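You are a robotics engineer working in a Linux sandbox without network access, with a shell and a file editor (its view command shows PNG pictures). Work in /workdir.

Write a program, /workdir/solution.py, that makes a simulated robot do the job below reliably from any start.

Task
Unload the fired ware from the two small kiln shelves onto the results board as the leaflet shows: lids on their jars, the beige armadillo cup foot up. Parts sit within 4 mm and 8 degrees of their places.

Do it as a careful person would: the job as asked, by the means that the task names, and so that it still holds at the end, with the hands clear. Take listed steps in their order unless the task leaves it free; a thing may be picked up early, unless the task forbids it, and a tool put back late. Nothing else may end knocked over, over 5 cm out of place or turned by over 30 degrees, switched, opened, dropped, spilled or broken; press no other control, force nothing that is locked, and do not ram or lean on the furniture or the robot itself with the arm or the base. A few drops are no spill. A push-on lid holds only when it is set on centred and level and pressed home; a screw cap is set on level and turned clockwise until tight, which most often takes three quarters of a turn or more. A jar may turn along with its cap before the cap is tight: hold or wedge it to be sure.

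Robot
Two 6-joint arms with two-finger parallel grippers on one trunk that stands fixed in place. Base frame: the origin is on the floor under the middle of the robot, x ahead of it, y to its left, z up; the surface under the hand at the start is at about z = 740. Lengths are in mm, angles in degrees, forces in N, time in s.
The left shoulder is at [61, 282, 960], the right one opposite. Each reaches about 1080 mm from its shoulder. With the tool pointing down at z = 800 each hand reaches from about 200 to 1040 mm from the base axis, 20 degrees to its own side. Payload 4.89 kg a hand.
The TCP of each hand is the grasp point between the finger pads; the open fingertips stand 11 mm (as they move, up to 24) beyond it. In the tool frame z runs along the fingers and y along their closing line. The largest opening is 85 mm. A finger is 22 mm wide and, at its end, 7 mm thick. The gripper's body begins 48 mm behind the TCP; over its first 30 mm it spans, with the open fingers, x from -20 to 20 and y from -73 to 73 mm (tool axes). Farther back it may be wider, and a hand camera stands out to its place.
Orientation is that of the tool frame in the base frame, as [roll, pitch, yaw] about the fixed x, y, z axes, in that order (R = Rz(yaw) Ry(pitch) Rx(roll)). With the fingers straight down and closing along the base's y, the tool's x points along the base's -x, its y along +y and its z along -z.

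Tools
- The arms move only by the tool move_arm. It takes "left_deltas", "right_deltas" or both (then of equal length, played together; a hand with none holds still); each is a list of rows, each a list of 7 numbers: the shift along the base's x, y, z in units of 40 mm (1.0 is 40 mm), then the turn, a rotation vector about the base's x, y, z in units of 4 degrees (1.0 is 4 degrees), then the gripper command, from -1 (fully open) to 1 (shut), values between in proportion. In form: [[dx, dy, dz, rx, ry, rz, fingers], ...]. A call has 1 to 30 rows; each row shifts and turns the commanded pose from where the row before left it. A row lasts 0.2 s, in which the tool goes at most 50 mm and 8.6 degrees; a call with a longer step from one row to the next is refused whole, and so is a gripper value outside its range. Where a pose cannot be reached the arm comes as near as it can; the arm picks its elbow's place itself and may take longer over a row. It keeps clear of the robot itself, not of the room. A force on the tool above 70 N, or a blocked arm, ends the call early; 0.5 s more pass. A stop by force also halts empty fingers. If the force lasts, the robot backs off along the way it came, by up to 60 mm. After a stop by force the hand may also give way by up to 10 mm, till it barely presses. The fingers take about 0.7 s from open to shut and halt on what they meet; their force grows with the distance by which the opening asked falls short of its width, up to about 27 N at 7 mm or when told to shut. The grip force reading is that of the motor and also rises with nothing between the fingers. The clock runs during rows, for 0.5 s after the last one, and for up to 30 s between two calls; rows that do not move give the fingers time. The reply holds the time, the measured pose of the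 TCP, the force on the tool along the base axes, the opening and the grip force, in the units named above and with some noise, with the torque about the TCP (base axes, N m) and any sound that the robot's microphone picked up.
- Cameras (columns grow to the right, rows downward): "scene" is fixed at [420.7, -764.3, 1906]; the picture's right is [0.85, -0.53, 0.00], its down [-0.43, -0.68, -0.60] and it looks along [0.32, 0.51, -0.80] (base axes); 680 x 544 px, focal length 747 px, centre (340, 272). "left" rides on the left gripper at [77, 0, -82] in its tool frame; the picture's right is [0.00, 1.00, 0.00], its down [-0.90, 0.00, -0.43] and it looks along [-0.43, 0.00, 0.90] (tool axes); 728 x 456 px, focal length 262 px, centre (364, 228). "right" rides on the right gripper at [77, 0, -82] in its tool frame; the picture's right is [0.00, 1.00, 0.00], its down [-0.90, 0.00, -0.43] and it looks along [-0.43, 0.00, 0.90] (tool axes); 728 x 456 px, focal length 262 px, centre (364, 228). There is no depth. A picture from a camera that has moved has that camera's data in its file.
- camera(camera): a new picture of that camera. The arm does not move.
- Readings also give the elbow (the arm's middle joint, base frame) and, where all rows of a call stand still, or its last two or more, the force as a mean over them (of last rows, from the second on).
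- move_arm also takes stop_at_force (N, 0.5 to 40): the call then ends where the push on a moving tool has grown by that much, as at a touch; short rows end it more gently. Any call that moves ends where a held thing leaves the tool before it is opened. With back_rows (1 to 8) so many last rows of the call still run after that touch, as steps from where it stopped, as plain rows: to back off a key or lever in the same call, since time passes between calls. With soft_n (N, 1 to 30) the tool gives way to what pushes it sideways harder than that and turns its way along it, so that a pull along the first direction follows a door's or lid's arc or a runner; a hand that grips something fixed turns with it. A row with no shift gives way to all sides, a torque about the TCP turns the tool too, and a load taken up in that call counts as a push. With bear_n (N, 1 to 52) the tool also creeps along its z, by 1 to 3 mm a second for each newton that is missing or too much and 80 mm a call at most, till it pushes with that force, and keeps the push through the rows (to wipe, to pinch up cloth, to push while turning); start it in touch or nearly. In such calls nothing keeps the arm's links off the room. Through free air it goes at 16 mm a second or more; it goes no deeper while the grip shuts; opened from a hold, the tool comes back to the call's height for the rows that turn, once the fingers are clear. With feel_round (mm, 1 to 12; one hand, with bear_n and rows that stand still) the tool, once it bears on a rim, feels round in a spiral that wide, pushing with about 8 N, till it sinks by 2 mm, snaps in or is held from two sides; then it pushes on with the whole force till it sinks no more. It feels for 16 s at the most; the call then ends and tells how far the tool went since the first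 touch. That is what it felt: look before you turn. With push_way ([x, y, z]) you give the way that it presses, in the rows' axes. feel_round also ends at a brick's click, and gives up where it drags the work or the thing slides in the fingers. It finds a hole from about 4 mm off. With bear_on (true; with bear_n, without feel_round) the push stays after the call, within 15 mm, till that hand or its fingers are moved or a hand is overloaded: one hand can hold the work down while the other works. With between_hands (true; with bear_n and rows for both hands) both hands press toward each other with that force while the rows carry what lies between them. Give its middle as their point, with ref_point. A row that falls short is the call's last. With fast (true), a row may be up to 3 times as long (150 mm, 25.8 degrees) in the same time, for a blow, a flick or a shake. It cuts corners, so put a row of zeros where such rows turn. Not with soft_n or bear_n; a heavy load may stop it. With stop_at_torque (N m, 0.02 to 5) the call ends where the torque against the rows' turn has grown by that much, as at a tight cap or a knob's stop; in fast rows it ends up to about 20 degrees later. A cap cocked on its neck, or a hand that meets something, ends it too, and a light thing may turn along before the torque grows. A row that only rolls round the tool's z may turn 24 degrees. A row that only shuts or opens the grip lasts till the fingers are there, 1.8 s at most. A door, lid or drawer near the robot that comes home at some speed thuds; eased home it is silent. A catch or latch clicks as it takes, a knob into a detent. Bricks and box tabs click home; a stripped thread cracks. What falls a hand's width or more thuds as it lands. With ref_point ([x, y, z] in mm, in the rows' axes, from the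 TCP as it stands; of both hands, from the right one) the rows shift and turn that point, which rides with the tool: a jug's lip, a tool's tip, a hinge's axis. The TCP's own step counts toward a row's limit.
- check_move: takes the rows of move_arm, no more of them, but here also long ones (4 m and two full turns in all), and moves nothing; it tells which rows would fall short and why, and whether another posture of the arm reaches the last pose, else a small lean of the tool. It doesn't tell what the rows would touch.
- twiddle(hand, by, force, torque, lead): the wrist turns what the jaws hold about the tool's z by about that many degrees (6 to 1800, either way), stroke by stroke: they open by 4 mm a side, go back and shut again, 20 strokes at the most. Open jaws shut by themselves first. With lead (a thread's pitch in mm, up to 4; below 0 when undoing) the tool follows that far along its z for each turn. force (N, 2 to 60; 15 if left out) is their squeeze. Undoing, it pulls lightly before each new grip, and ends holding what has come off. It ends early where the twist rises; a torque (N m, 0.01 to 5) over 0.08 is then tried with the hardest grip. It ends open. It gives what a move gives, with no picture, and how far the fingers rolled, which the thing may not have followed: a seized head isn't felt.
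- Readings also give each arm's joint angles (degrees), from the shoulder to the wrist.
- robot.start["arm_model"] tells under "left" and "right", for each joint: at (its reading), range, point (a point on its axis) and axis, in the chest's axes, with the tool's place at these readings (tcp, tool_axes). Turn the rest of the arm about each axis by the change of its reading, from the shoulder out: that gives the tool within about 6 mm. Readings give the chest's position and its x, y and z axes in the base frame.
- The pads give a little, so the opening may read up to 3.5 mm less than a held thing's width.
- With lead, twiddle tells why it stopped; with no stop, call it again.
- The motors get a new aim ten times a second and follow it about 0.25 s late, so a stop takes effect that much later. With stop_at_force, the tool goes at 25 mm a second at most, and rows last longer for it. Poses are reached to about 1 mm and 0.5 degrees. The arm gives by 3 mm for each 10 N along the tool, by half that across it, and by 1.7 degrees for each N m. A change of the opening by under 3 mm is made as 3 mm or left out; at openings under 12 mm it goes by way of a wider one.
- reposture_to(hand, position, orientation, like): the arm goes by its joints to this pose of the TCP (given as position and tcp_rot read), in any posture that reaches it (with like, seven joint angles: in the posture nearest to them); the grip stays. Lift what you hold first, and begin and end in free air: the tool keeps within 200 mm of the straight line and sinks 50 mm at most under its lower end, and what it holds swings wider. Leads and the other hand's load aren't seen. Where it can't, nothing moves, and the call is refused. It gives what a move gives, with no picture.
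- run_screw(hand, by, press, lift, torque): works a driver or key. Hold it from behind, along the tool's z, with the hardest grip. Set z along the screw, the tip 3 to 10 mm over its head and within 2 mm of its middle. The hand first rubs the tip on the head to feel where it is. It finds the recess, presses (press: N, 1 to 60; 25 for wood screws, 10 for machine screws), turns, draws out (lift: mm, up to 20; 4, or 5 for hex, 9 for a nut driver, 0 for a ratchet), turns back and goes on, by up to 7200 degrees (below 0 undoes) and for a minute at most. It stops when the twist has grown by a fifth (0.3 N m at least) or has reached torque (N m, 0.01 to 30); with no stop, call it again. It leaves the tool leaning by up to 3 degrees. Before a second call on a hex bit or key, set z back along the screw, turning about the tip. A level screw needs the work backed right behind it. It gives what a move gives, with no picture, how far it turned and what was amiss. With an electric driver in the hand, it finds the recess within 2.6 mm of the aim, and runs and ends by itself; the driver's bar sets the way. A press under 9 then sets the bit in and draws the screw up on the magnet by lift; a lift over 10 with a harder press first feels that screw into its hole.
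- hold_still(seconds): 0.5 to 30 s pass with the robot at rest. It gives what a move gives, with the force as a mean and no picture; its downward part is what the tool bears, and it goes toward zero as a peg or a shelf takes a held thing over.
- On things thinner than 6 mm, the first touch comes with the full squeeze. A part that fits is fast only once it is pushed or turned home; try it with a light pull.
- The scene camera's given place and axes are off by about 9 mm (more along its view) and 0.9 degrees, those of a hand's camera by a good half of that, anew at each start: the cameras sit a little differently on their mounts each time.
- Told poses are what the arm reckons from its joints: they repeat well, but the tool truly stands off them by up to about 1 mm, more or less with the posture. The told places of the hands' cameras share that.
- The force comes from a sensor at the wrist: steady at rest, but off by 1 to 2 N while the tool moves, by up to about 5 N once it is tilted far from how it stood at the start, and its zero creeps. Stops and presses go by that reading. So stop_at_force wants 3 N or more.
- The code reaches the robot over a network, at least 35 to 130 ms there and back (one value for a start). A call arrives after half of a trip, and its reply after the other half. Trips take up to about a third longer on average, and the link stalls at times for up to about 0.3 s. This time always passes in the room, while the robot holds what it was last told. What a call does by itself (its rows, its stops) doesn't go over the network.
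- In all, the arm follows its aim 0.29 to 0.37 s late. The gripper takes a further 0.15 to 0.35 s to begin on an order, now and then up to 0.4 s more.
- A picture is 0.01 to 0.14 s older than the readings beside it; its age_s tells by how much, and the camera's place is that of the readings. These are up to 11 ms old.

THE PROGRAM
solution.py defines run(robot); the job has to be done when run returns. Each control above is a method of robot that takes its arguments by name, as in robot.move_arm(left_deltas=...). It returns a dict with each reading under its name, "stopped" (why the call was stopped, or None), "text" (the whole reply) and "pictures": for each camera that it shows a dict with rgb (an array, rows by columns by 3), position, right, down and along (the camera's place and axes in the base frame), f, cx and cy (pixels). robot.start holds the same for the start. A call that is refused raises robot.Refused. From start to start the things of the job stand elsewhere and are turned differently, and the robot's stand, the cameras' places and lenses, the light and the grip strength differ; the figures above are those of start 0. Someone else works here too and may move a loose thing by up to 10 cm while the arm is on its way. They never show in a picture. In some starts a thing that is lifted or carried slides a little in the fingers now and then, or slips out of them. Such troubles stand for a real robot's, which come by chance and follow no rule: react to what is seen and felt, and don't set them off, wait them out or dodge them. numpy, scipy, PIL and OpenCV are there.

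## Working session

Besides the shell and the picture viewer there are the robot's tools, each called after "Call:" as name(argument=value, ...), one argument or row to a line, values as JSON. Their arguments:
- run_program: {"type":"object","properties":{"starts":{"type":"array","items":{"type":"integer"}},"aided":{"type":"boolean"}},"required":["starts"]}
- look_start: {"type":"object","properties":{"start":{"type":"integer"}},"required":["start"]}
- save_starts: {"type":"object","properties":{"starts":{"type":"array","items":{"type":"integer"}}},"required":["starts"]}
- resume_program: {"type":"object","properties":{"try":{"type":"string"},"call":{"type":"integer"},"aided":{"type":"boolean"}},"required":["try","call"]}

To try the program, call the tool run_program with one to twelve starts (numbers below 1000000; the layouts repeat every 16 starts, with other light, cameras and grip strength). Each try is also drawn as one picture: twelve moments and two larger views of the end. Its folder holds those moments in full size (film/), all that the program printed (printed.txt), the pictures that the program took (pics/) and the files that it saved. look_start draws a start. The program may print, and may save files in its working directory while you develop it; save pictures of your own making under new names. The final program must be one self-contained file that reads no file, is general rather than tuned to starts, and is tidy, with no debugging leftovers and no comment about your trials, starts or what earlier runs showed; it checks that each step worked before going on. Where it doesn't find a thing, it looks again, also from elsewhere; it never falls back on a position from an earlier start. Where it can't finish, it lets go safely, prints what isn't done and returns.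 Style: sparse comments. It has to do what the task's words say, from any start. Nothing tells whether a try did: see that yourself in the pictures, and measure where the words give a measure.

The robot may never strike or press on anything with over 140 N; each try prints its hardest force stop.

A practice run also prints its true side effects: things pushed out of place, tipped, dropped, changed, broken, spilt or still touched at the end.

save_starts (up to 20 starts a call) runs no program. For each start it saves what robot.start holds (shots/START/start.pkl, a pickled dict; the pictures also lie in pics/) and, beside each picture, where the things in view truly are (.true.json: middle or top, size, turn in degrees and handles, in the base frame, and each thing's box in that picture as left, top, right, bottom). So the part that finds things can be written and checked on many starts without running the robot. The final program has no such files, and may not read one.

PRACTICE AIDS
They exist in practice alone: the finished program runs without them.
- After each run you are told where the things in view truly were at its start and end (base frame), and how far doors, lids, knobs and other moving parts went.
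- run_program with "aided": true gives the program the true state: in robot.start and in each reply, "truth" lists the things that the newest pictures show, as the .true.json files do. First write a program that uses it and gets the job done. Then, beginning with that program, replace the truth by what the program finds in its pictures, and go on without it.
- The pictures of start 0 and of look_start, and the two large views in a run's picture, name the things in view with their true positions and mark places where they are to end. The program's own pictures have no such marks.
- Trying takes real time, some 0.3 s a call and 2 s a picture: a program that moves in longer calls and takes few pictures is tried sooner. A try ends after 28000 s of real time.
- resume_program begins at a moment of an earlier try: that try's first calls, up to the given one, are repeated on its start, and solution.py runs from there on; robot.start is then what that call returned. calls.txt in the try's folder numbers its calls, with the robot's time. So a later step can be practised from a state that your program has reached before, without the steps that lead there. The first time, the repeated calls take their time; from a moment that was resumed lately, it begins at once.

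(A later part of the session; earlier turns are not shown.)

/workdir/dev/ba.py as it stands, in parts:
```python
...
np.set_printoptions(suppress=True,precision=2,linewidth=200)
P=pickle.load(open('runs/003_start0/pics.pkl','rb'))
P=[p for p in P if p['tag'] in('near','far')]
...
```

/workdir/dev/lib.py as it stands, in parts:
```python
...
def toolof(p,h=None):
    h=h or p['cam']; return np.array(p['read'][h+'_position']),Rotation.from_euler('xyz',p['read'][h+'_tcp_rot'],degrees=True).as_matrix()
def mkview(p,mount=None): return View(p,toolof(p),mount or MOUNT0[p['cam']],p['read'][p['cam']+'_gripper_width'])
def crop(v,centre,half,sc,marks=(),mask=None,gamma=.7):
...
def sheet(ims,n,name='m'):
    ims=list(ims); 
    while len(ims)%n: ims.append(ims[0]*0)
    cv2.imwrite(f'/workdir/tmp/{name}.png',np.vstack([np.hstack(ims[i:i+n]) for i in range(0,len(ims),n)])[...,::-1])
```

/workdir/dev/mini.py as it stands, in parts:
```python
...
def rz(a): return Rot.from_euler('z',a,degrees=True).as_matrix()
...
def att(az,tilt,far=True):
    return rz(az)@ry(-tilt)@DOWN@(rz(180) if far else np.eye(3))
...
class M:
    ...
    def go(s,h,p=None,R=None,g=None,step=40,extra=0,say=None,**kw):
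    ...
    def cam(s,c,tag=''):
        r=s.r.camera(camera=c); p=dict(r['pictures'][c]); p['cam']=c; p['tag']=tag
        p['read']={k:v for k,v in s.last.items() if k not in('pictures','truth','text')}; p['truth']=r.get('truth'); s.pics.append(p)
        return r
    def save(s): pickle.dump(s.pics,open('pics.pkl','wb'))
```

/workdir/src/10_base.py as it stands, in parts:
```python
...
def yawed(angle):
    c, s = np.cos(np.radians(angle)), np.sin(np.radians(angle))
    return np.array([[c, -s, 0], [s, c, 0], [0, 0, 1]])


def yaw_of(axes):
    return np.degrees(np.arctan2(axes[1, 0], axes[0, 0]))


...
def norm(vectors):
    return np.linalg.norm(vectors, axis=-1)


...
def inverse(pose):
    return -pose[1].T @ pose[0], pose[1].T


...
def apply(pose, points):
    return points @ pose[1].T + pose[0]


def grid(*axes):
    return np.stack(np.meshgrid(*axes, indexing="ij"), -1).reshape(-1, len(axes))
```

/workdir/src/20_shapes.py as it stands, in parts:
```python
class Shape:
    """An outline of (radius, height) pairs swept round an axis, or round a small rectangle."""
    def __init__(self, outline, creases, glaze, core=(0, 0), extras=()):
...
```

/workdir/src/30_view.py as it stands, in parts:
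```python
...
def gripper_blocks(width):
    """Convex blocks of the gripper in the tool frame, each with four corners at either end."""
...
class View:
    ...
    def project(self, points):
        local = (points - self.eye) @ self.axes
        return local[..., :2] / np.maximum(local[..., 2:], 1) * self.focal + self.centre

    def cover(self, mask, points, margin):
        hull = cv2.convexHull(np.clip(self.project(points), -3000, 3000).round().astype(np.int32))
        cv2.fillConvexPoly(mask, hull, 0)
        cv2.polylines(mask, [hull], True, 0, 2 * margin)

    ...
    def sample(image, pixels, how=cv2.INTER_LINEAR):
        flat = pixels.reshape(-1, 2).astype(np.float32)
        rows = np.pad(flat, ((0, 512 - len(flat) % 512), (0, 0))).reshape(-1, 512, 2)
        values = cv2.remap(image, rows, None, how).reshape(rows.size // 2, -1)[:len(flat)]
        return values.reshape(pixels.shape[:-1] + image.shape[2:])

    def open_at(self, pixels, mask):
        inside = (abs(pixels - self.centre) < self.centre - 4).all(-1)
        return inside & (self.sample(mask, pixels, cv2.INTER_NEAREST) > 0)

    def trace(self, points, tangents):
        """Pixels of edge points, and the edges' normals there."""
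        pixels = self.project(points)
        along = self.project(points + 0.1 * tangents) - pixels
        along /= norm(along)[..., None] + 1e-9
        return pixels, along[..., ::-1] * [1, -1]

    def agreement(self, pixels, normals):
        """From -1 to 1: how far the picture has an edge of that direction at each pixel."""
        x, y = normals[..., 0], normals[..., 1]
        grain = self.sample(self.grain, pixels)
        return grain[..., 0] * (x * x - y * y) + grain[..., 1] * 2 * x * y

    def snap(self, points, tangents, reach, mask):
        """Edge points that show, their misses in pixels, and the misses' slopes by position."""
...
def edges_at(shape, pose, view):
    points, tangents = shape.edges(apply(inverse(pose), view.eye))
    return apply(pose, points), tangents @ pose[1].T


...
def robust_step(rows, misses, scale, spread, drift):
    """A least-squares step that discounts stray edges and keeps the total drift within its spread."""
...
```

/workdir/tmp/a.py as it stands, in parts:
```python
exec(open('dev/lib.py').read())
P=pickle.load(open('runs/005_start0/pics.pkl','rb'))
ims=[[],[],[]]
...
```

View /workdir/tmp/m.png

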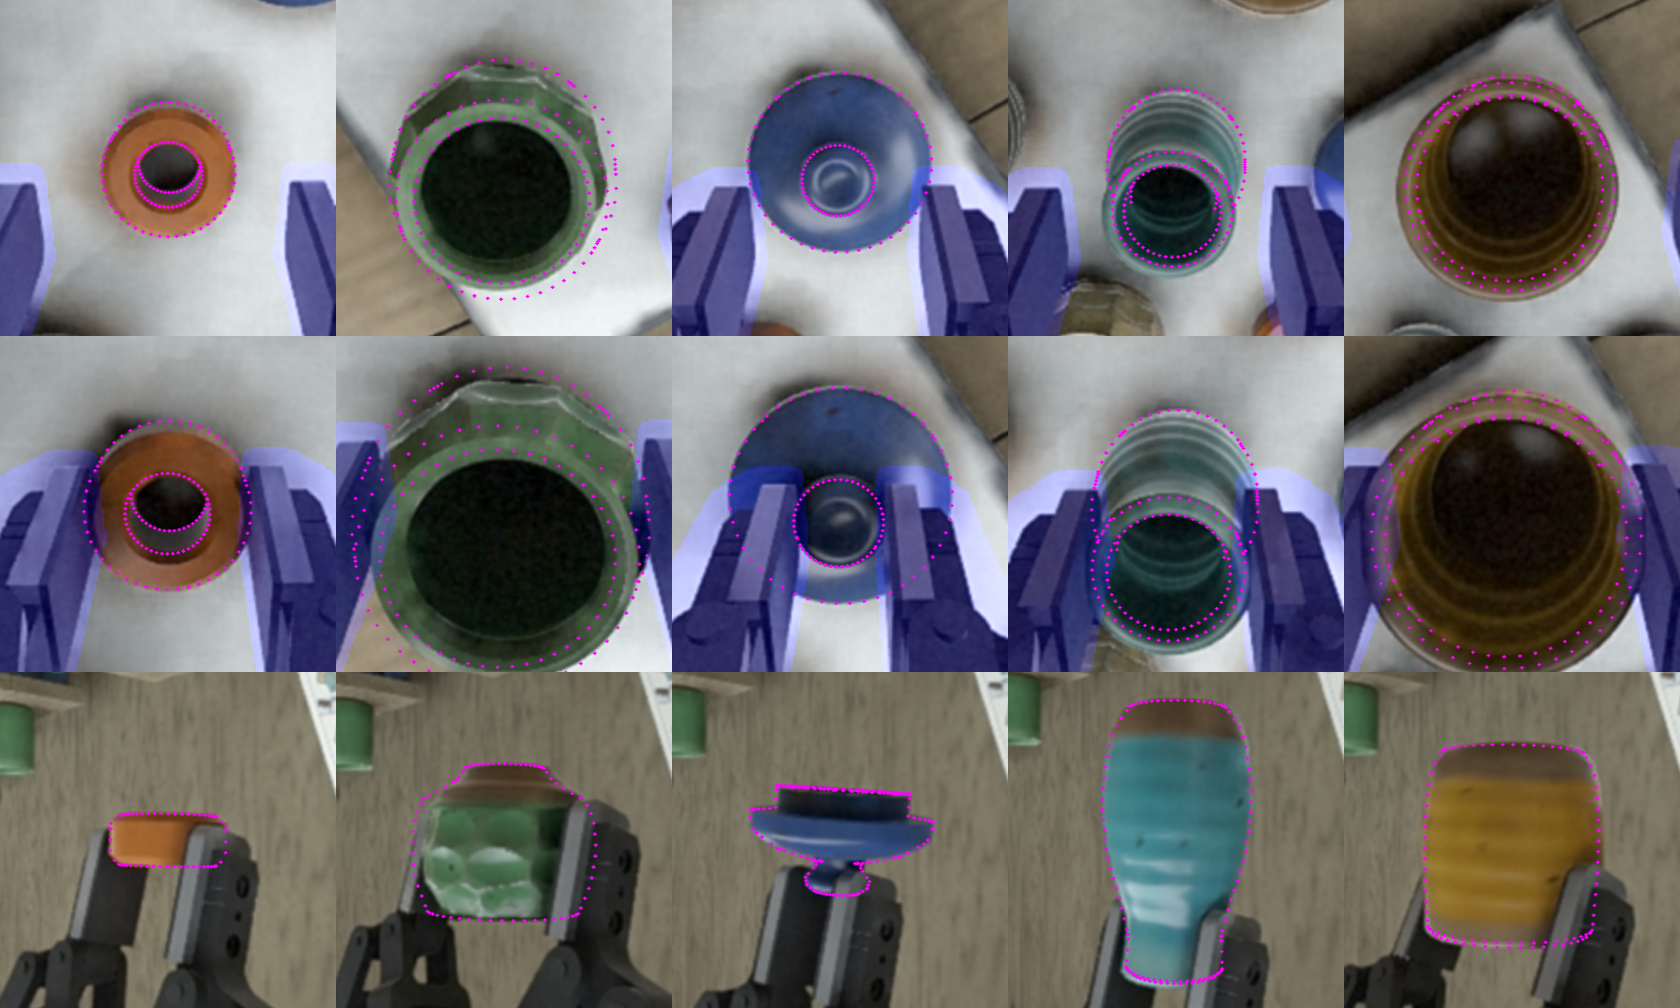

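```bash
cd /workdir; cat > dev/refine.py <<'E'
exec(open('dev/lib.py').read())
P5=pickle.load(open('runs/005_start0/pics.pkl','rb')); P3=pickle.load(open('runs/003_start0/pics.pkl','rb'))
T=json.load(open('shots/0/pics/000_scene.true.json'))['things'][1:]
K={'cup':CUP,'jar':JAR,'lid':LID,'vase':VASE,'ring':RING}
things=[(t['name'].split()[-1],np.array([*t['centre'][:2],765.])) for t in T]
CUP.__init__([(0, 2), (9, 2), (9.5, 0), (12.5, 0), (15, 4), (24, 10), (26, 15), (27, 25), (25.8, 35), (22.8,42.5),(21.8, 44),
             (18.5, 44),(17.4,42), (22, 25), (18, 11), (0, 9)], [2, 3, 10], [5, 6, 7, 8, 9])
V3=[mkview(p) for p in P3 if p['tag'] in ('shelf','near','far')]
def mask(v,me):
    m=v.free.copy(); d=norm((me-v.eye)[:2])
    for k,c in things:
        if norm(c-me)>5 and norm((c-v.eye)[:2])<d: v.cover(m,K[k].skin.reshape(-1,3)+c,2)
    return m
for name,k0 in [('ring',0),('cup',8),('lid',16),('vase',24),('jar',32)]:
    S=K[name]; inst=[]
    for k,c in things:
        if k!=name: continue
        for v in V3:
            u=v.project(c+S.middle)
            if norm(c-v.eye)<300 and (abs(u-v.centre)<[300,190]).all() and v.free[int(u[1]),int(u[0])]: inst.append([(c,np.eye(3)),[(v,mask(v,c))],[3,3,.3,.01,.01,.01]])
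    c=np.array([*{'ring':(853,-417),'cup':(802,-357),'lid':(904,-478),'vase':(948,-409),'jar':(1004,-469)}[name],765.])
    for i in range(4):
        v=mkview(P5[k0+i]); inst+= [[(c,np.eye(3)),[(v,v.free)],[3,3,.3,.01,.01,.01]]]*2
    vs=[]
    for i in (5,6,7):
        p=P5[k0+i]; v=mkview(p); m=v.free.copy()
        if i<7:
            for b in gripper_blocks(p['read']['right_gripper_width']): v.cover(m,apply(toolof(p,'right'),b.reshape(-1,3)),1)
        vs.append((v,m))
    inst+=[[(np.array([760,0,1020.5]),np.eye(3)),vs,[3,3,1,5,5,.01]]]*3
    O0=S.outline.copy(); n=len(O0)
    for it,reach in enumerate((3,2.5,2,2,1.5,1.5,1.5)):
        rows=[];ms=[]
        for pose0,views,sp in inst:
            pose=fit(S,pose0,views,sp,(4,3,2,1.5))
            for v,m in views:
                X,miss,sl=v.snap(*edges_at(S,pose,v),reach,m)
                L=apply(inverse(pose),X); s=sl@pose[1]; r=norm(L[:,:2]); rz=np.c_[r,L[:,2]]
                a=S.outline; b=np.roll(a,-1,0); t=np.clip(((rz[:,None]-a)*(b-a)).sum(2)/((b-a)**2).sum(1),0,1)
                j=norm(a+(b-a)*t[...,None]-rz[:,None]).argmin(1); t=t[np.arange(len(j)),j]
                g=np.c_[(s[:,:2]*L[:,:2]).sum(1)/r,s[:,2]]
                J=np.zeros((len(j),n,2)); J[np.arange(len(j)),j]+=g*(1-t)[:,None]; J[np.arange(len(j)),(j+1)%n]+=g*t[:,None]
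                rows.append(J.reshape(len(j),2*n)); ms.append(miss)
        rows=np.vstack(rows); ms=np.concatenate(ms)
        sp=np.tile([.5,.25],(n,1)); sp[O0[:,0]==0,0]=1e-4; sp[(O0[:,1]==0),1]=1e-4
        st=robust_step(rows,ms,reach/3,sp.ravel(),(S.outline-O0).ravel())
        S.__init__(S.outline+st.reshape(-1,2)*(sp>1e-3),S.creases,S.glaze)
    print(name,len(inst),len(ms),np.median(abs(ms)).round(2),[(round(float(a),1),round(float(b),1),int(c)) for (a,b),c in zip(S.outline,(abs(rows[:,::2])>.1).sum(0))])
E
time python3 dev/refine.py
```

```text
ring 20 2580 0.25 [(8.4, 2.1, 484), (10.3, 0.0, 66), (15.1, 0.0, 94), (17.8, 2.5, 419), (17.9, 12.8, 606), (15.5, 14.9, 37), (10.1, 15.1, 11), (8.4, 13.4, 939)]
cup 26 3596 0.25 [(0.0, 2.0, 0), (9.0, 2.0, 0), (9.7, 0.0, 144), (12.0, 0.0, 227), (14.7, 4.1, 72), (24.3, 10.2, 326), (25.3, 15.0, 359), (26.4, 25.1, 445), (25.5, 34.9, 444), (22.6, 42.5, 186), (22.0, 44.3, 1189), (18.7, 43.8, 72), (17.0, 41.1, 700), (22.0, 25.0, 0), (18.0, 11.0, 0), (0.0, 9.0, 0)]
lid 20 2641 0.25 [(15.3, 0.0, 174), (20.6, 0.0, 206), (20.2, 7.8, 66), (27.4, 7.1, 394), (27.8, 12.3, 625), (26.5, 14.4, 127), (19.7, 18.3, 69), (11.4, 20.3, 57), (6.7, 21.3, 43), (7.7, 23.9, 34), (10.7, 27.7, 680), (9.8, 30.1, 198), (7.5, 31.5, 0), (0.0, 31.5, 0), (0.0, 9.0, 0), (16.5, 9.0, 0)]
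vase 15 2257 0.25 [(0.0, 0.0, 0), (15.4, 0.0, 117), (20.3, 7.0, 115), (22.4, 20.0, 294), (23.1, 30.0, 404), (21.3, 45.0, 278), (17.0, 60.0, 62), (14.3, 70.0, 116), (15.8, 80.4, 655), (14.0, 81.0, 12), (11.7, 80.7, 532), (11.3, 70.0, 99), (18.0, 30.0, 0), (14.0, 6.0, 0), (0.0, 6.0, 0)]
jar 18 2729 0.25 [(0.0, 0.0, 0), (21.8, 0.0, 139), (24.4, 5.1, 158), (25.8, 12.0, 168), (28.0, 25.0, 338), (27.0, 38.0, 229), (27.3, 48.2, 373), (26.3, 54.0, 754), (24.9, 55.1, 44), (22.6, 55.0, 766), (22.5, 53.0, 135), (23.0, 25.0, 0), (20.0, 6.0, 0), (0.0, 6.0, 0)]
real	0m11.479s
user	0m13.578s
sys	0m0.864s
```

```bash
cd /workdir; cat > tmp/a.py <<'E'
exec(open('dev/lib.py').read())
P=pickle.load(open('runs/005_start0/pics.pkl','rb'))
V=[mkview(p) for p in P[40:48]]
pose=(np.array([745,-426,765.]),yawed(-85))
best=None
for a in (27,28,29,30):
  for b in (7,8,9):
    for h in (14,16,18):
        S=Shape([(0, 0), (1, 0), (3, 1), (4, 3), (4, h-3), (3, h-1), (1, h), (0, h)], [], [3, 4, 5], core=(a,b))
        p=fit(S,pose,[(v,v.free) for v in V],[5,5,.01,.01,.01,5],(8,5,3,2))
        sc=np.mean([v.agreement(*v.trace(*edges_at(S,p,v))).mean() for v in V])
        ms=np.concatenate([v.snap(*edges_at(S,p,v),3,v.free)[1] for v in V]); e=np.mean(np.minimum(abs(ms),1.5))
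        if best is None or e<best[0]: best=(e,sc,a,b,h,p,S)
print(best[:5],best[5][0],yaw_of(best[5][1])); pose,S=best[5:]
# pale voxels
G=grid(np.arange(-40,41,1.),np.arange(-14,15,1.),np.arange(16,55,1.))
W=apply(pose,G); ok=np.ones(len(G))
for v in V:
    u=v.project(W); c=v.sample(v.rgb,u); r=c[:,2]/c[:,0]
    ok*=((r>.55)&(r<.93))|(~v.open_at(u,v.free))
g=G[ok>0]
for z in range(16,50,3):
    s=g[(g[:,2]>=z)&(g[:,2]<z+3)]; xs=np.unique(s[:,0]); 
    if len(xs): print(z,[(int(a[0]),int(a[-1]),round(float(s[(s[:,0]>=a[0])&(s[:,0]<=a[-1]),1].mean()),1)) for a in np.split(xs,np.where(np.diff(xs)>1)[0]+1)])
sheet([crop(v,apply(pose,S.middle),75,2.5,[(edges_at(S,pose,v)[0],(255,0,255))]) for v in V],4)
E
python3 tmp/a.py
```

```text
(np.float64(0.849609375), np.float64(0.22733157511504337), 27, 9, 14) [ 745.61 -425.61  765.  ] -84.80465417603362
16 [(-29, -24, 13.5), (-7, -3, 10.0), (13, 18, 6.4)]
19 [(-28, -22, 12.6), (-8, -2, 9.4), (11, 22, 5.7), (34, 35, 6.5)]
22 [(-27, -21, 12.4), (-8, -1, 9.7), (12, 27, 6.1), (29, 35, 6.3)]
25 [(-26, -21, 12.1), (-8, 0, 9.7), (13, 34, 6.0)]
28 [(-25, -21, 12.4), (-7, 1, 9.8), (14, 33, 5.4)]
31 [(-24, -21, 12.6), (-6, 1, 9.9), (17, 31, 4.8)]
34 [(-23, -20, 12.7), (-5, 5, 10.1), (12, 13, 11.0), (20, 26, 3.9)]
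37 [(-23, -20, 12.7), (-3, 14, 10.0)]
40 [(-22, -19, 12.6), (-2, 14, 9.4)]
43 [(-21, -19, 12.8), (2, 12, 9.1)]
46 [(-20, -18, 12.9)]
49 [(-20, -17, 13.2)]
```

View /workdir/tmp/m.png

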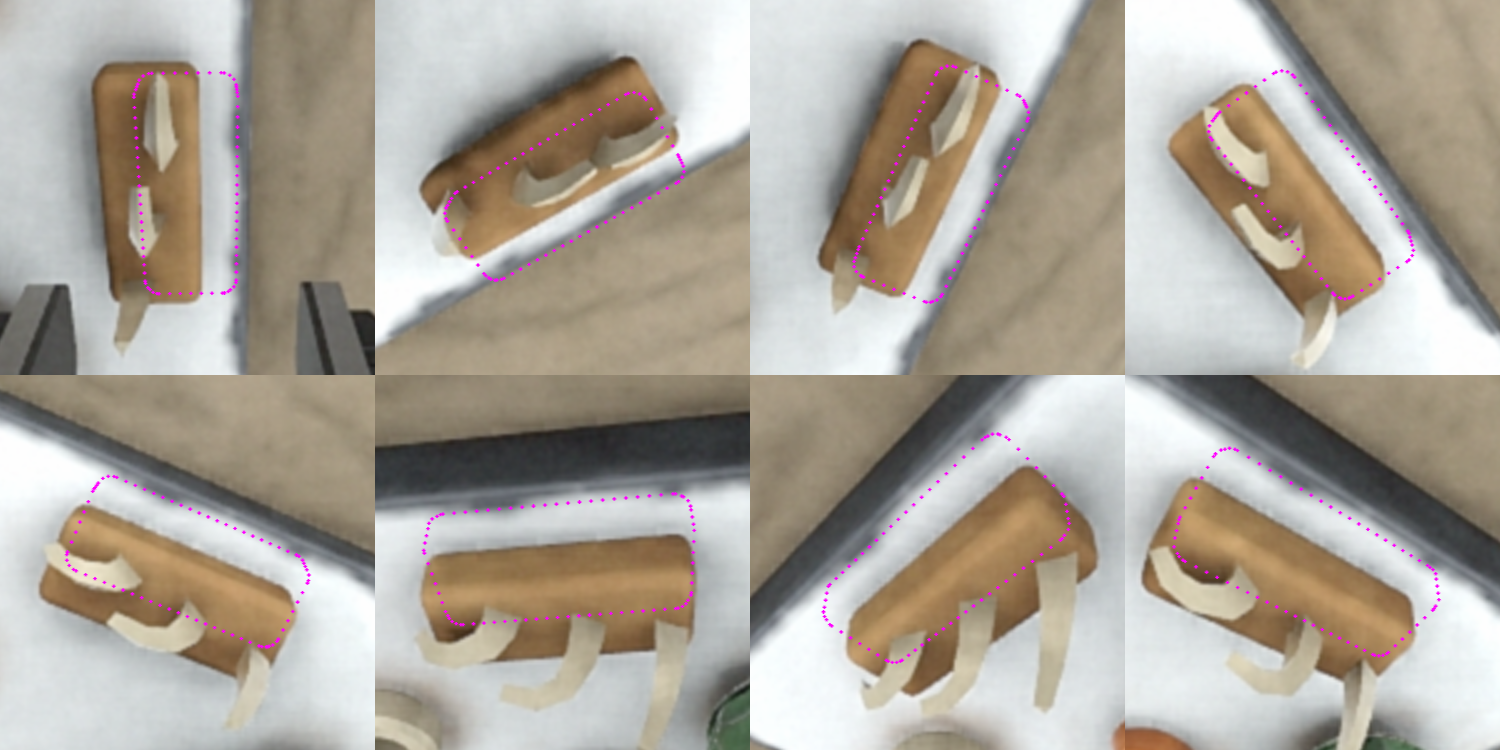

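```bash
cd /workdir; sed -i 's/np.array(\[745,-426,765.\])/np.array([755.5,-425,765.])/; s/for h in (14,16,18)/for h in (16,17,18,19,20)/; s/np.arange(16,55,1.)/np.arange(16,66,1.)/; s/range(16,50,3)/range(19,66,3)/; s/for a in (27,28,29,30)/for a in (28,28.5,29,29.5)/; s/for b in (7,8,9)/for b in (8,8.5,9,9.5)/' tmp/a.py; python3 tmp/a.py
cat dev/mini.py > solution.py; cat >> solution.py <<'E'
def run(robot):
    m=M(robot)
    for h,s in (('right',-1),('left',1)):
        m.go(h,[620,400*s,1020],att(25*s,20))
    for h,s in (('right',-1),('left',1)):
        m.go(h,[700,150*s,1030],att(10*s,25),extra=1); m.cam(h,'wide')
        for (x,y,z,az,t) in [(800,20,920,0,25),(820,40,880,60,0),(800,40,900,120,-15),(830,40,870,10,10)]:
            m.go(h,[x,y*s,z],att(az*s,t),extra=1); m.cam(h,'cal')
        for (x,y,z,az,t) in [(740,360,960,25,25),(860,380,940,25,25)]:
            m.go(h,[x,y*s,z],att(az*s,t),extra=1); m.cam(h,'shelf')
        m.go(h,[620,400*s,1020],att(25*s,20))
    m.save()
E
```

```text
(np.float64(0.4363354037267081), np.float64(0.8223087391919184), 28.5, 8.5, 19) [ 755.49 -426.26  765.  ] -84.70725371143972
19 [(-30, -24, 4.2), (-10, -4, -0.4), (10, 20, -4.1), (33, 33, -3.0)]
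22 [(-29, -23, 4.0), (-10, -3, -0.1), (10, 33, -3.6)]
25 [(-28, -23, 3.9), (-9, -2, -0.0), (11, 33, -3.8)]
28 [(-27, -23, 4.1), (-8, -1, -0.0), (14, 32, -4.3)]
31 [(-25, -22, 4.0), (-7, -1, 0.0), (16, 29, -5.1)]
34 [(-25, -22, 3.6), (-6, 3, 0.3), (11, 12, 1.0), (19, 25, -5.8)]
37 [(-24, -21, 3.5), (-5, 13, 0.2)]
40 [(-24, -21, 3.4), (-3, 13, -0.5)]
43 [(-22, -20, 3.4), (1, 11, -0.7)]
46 [(-22, -19, 3.5)]
49 [(-21, -18, 3.7)]
52 [(-20, -18, 3.9)]
55 [(-19, -18, 4.0)]
```

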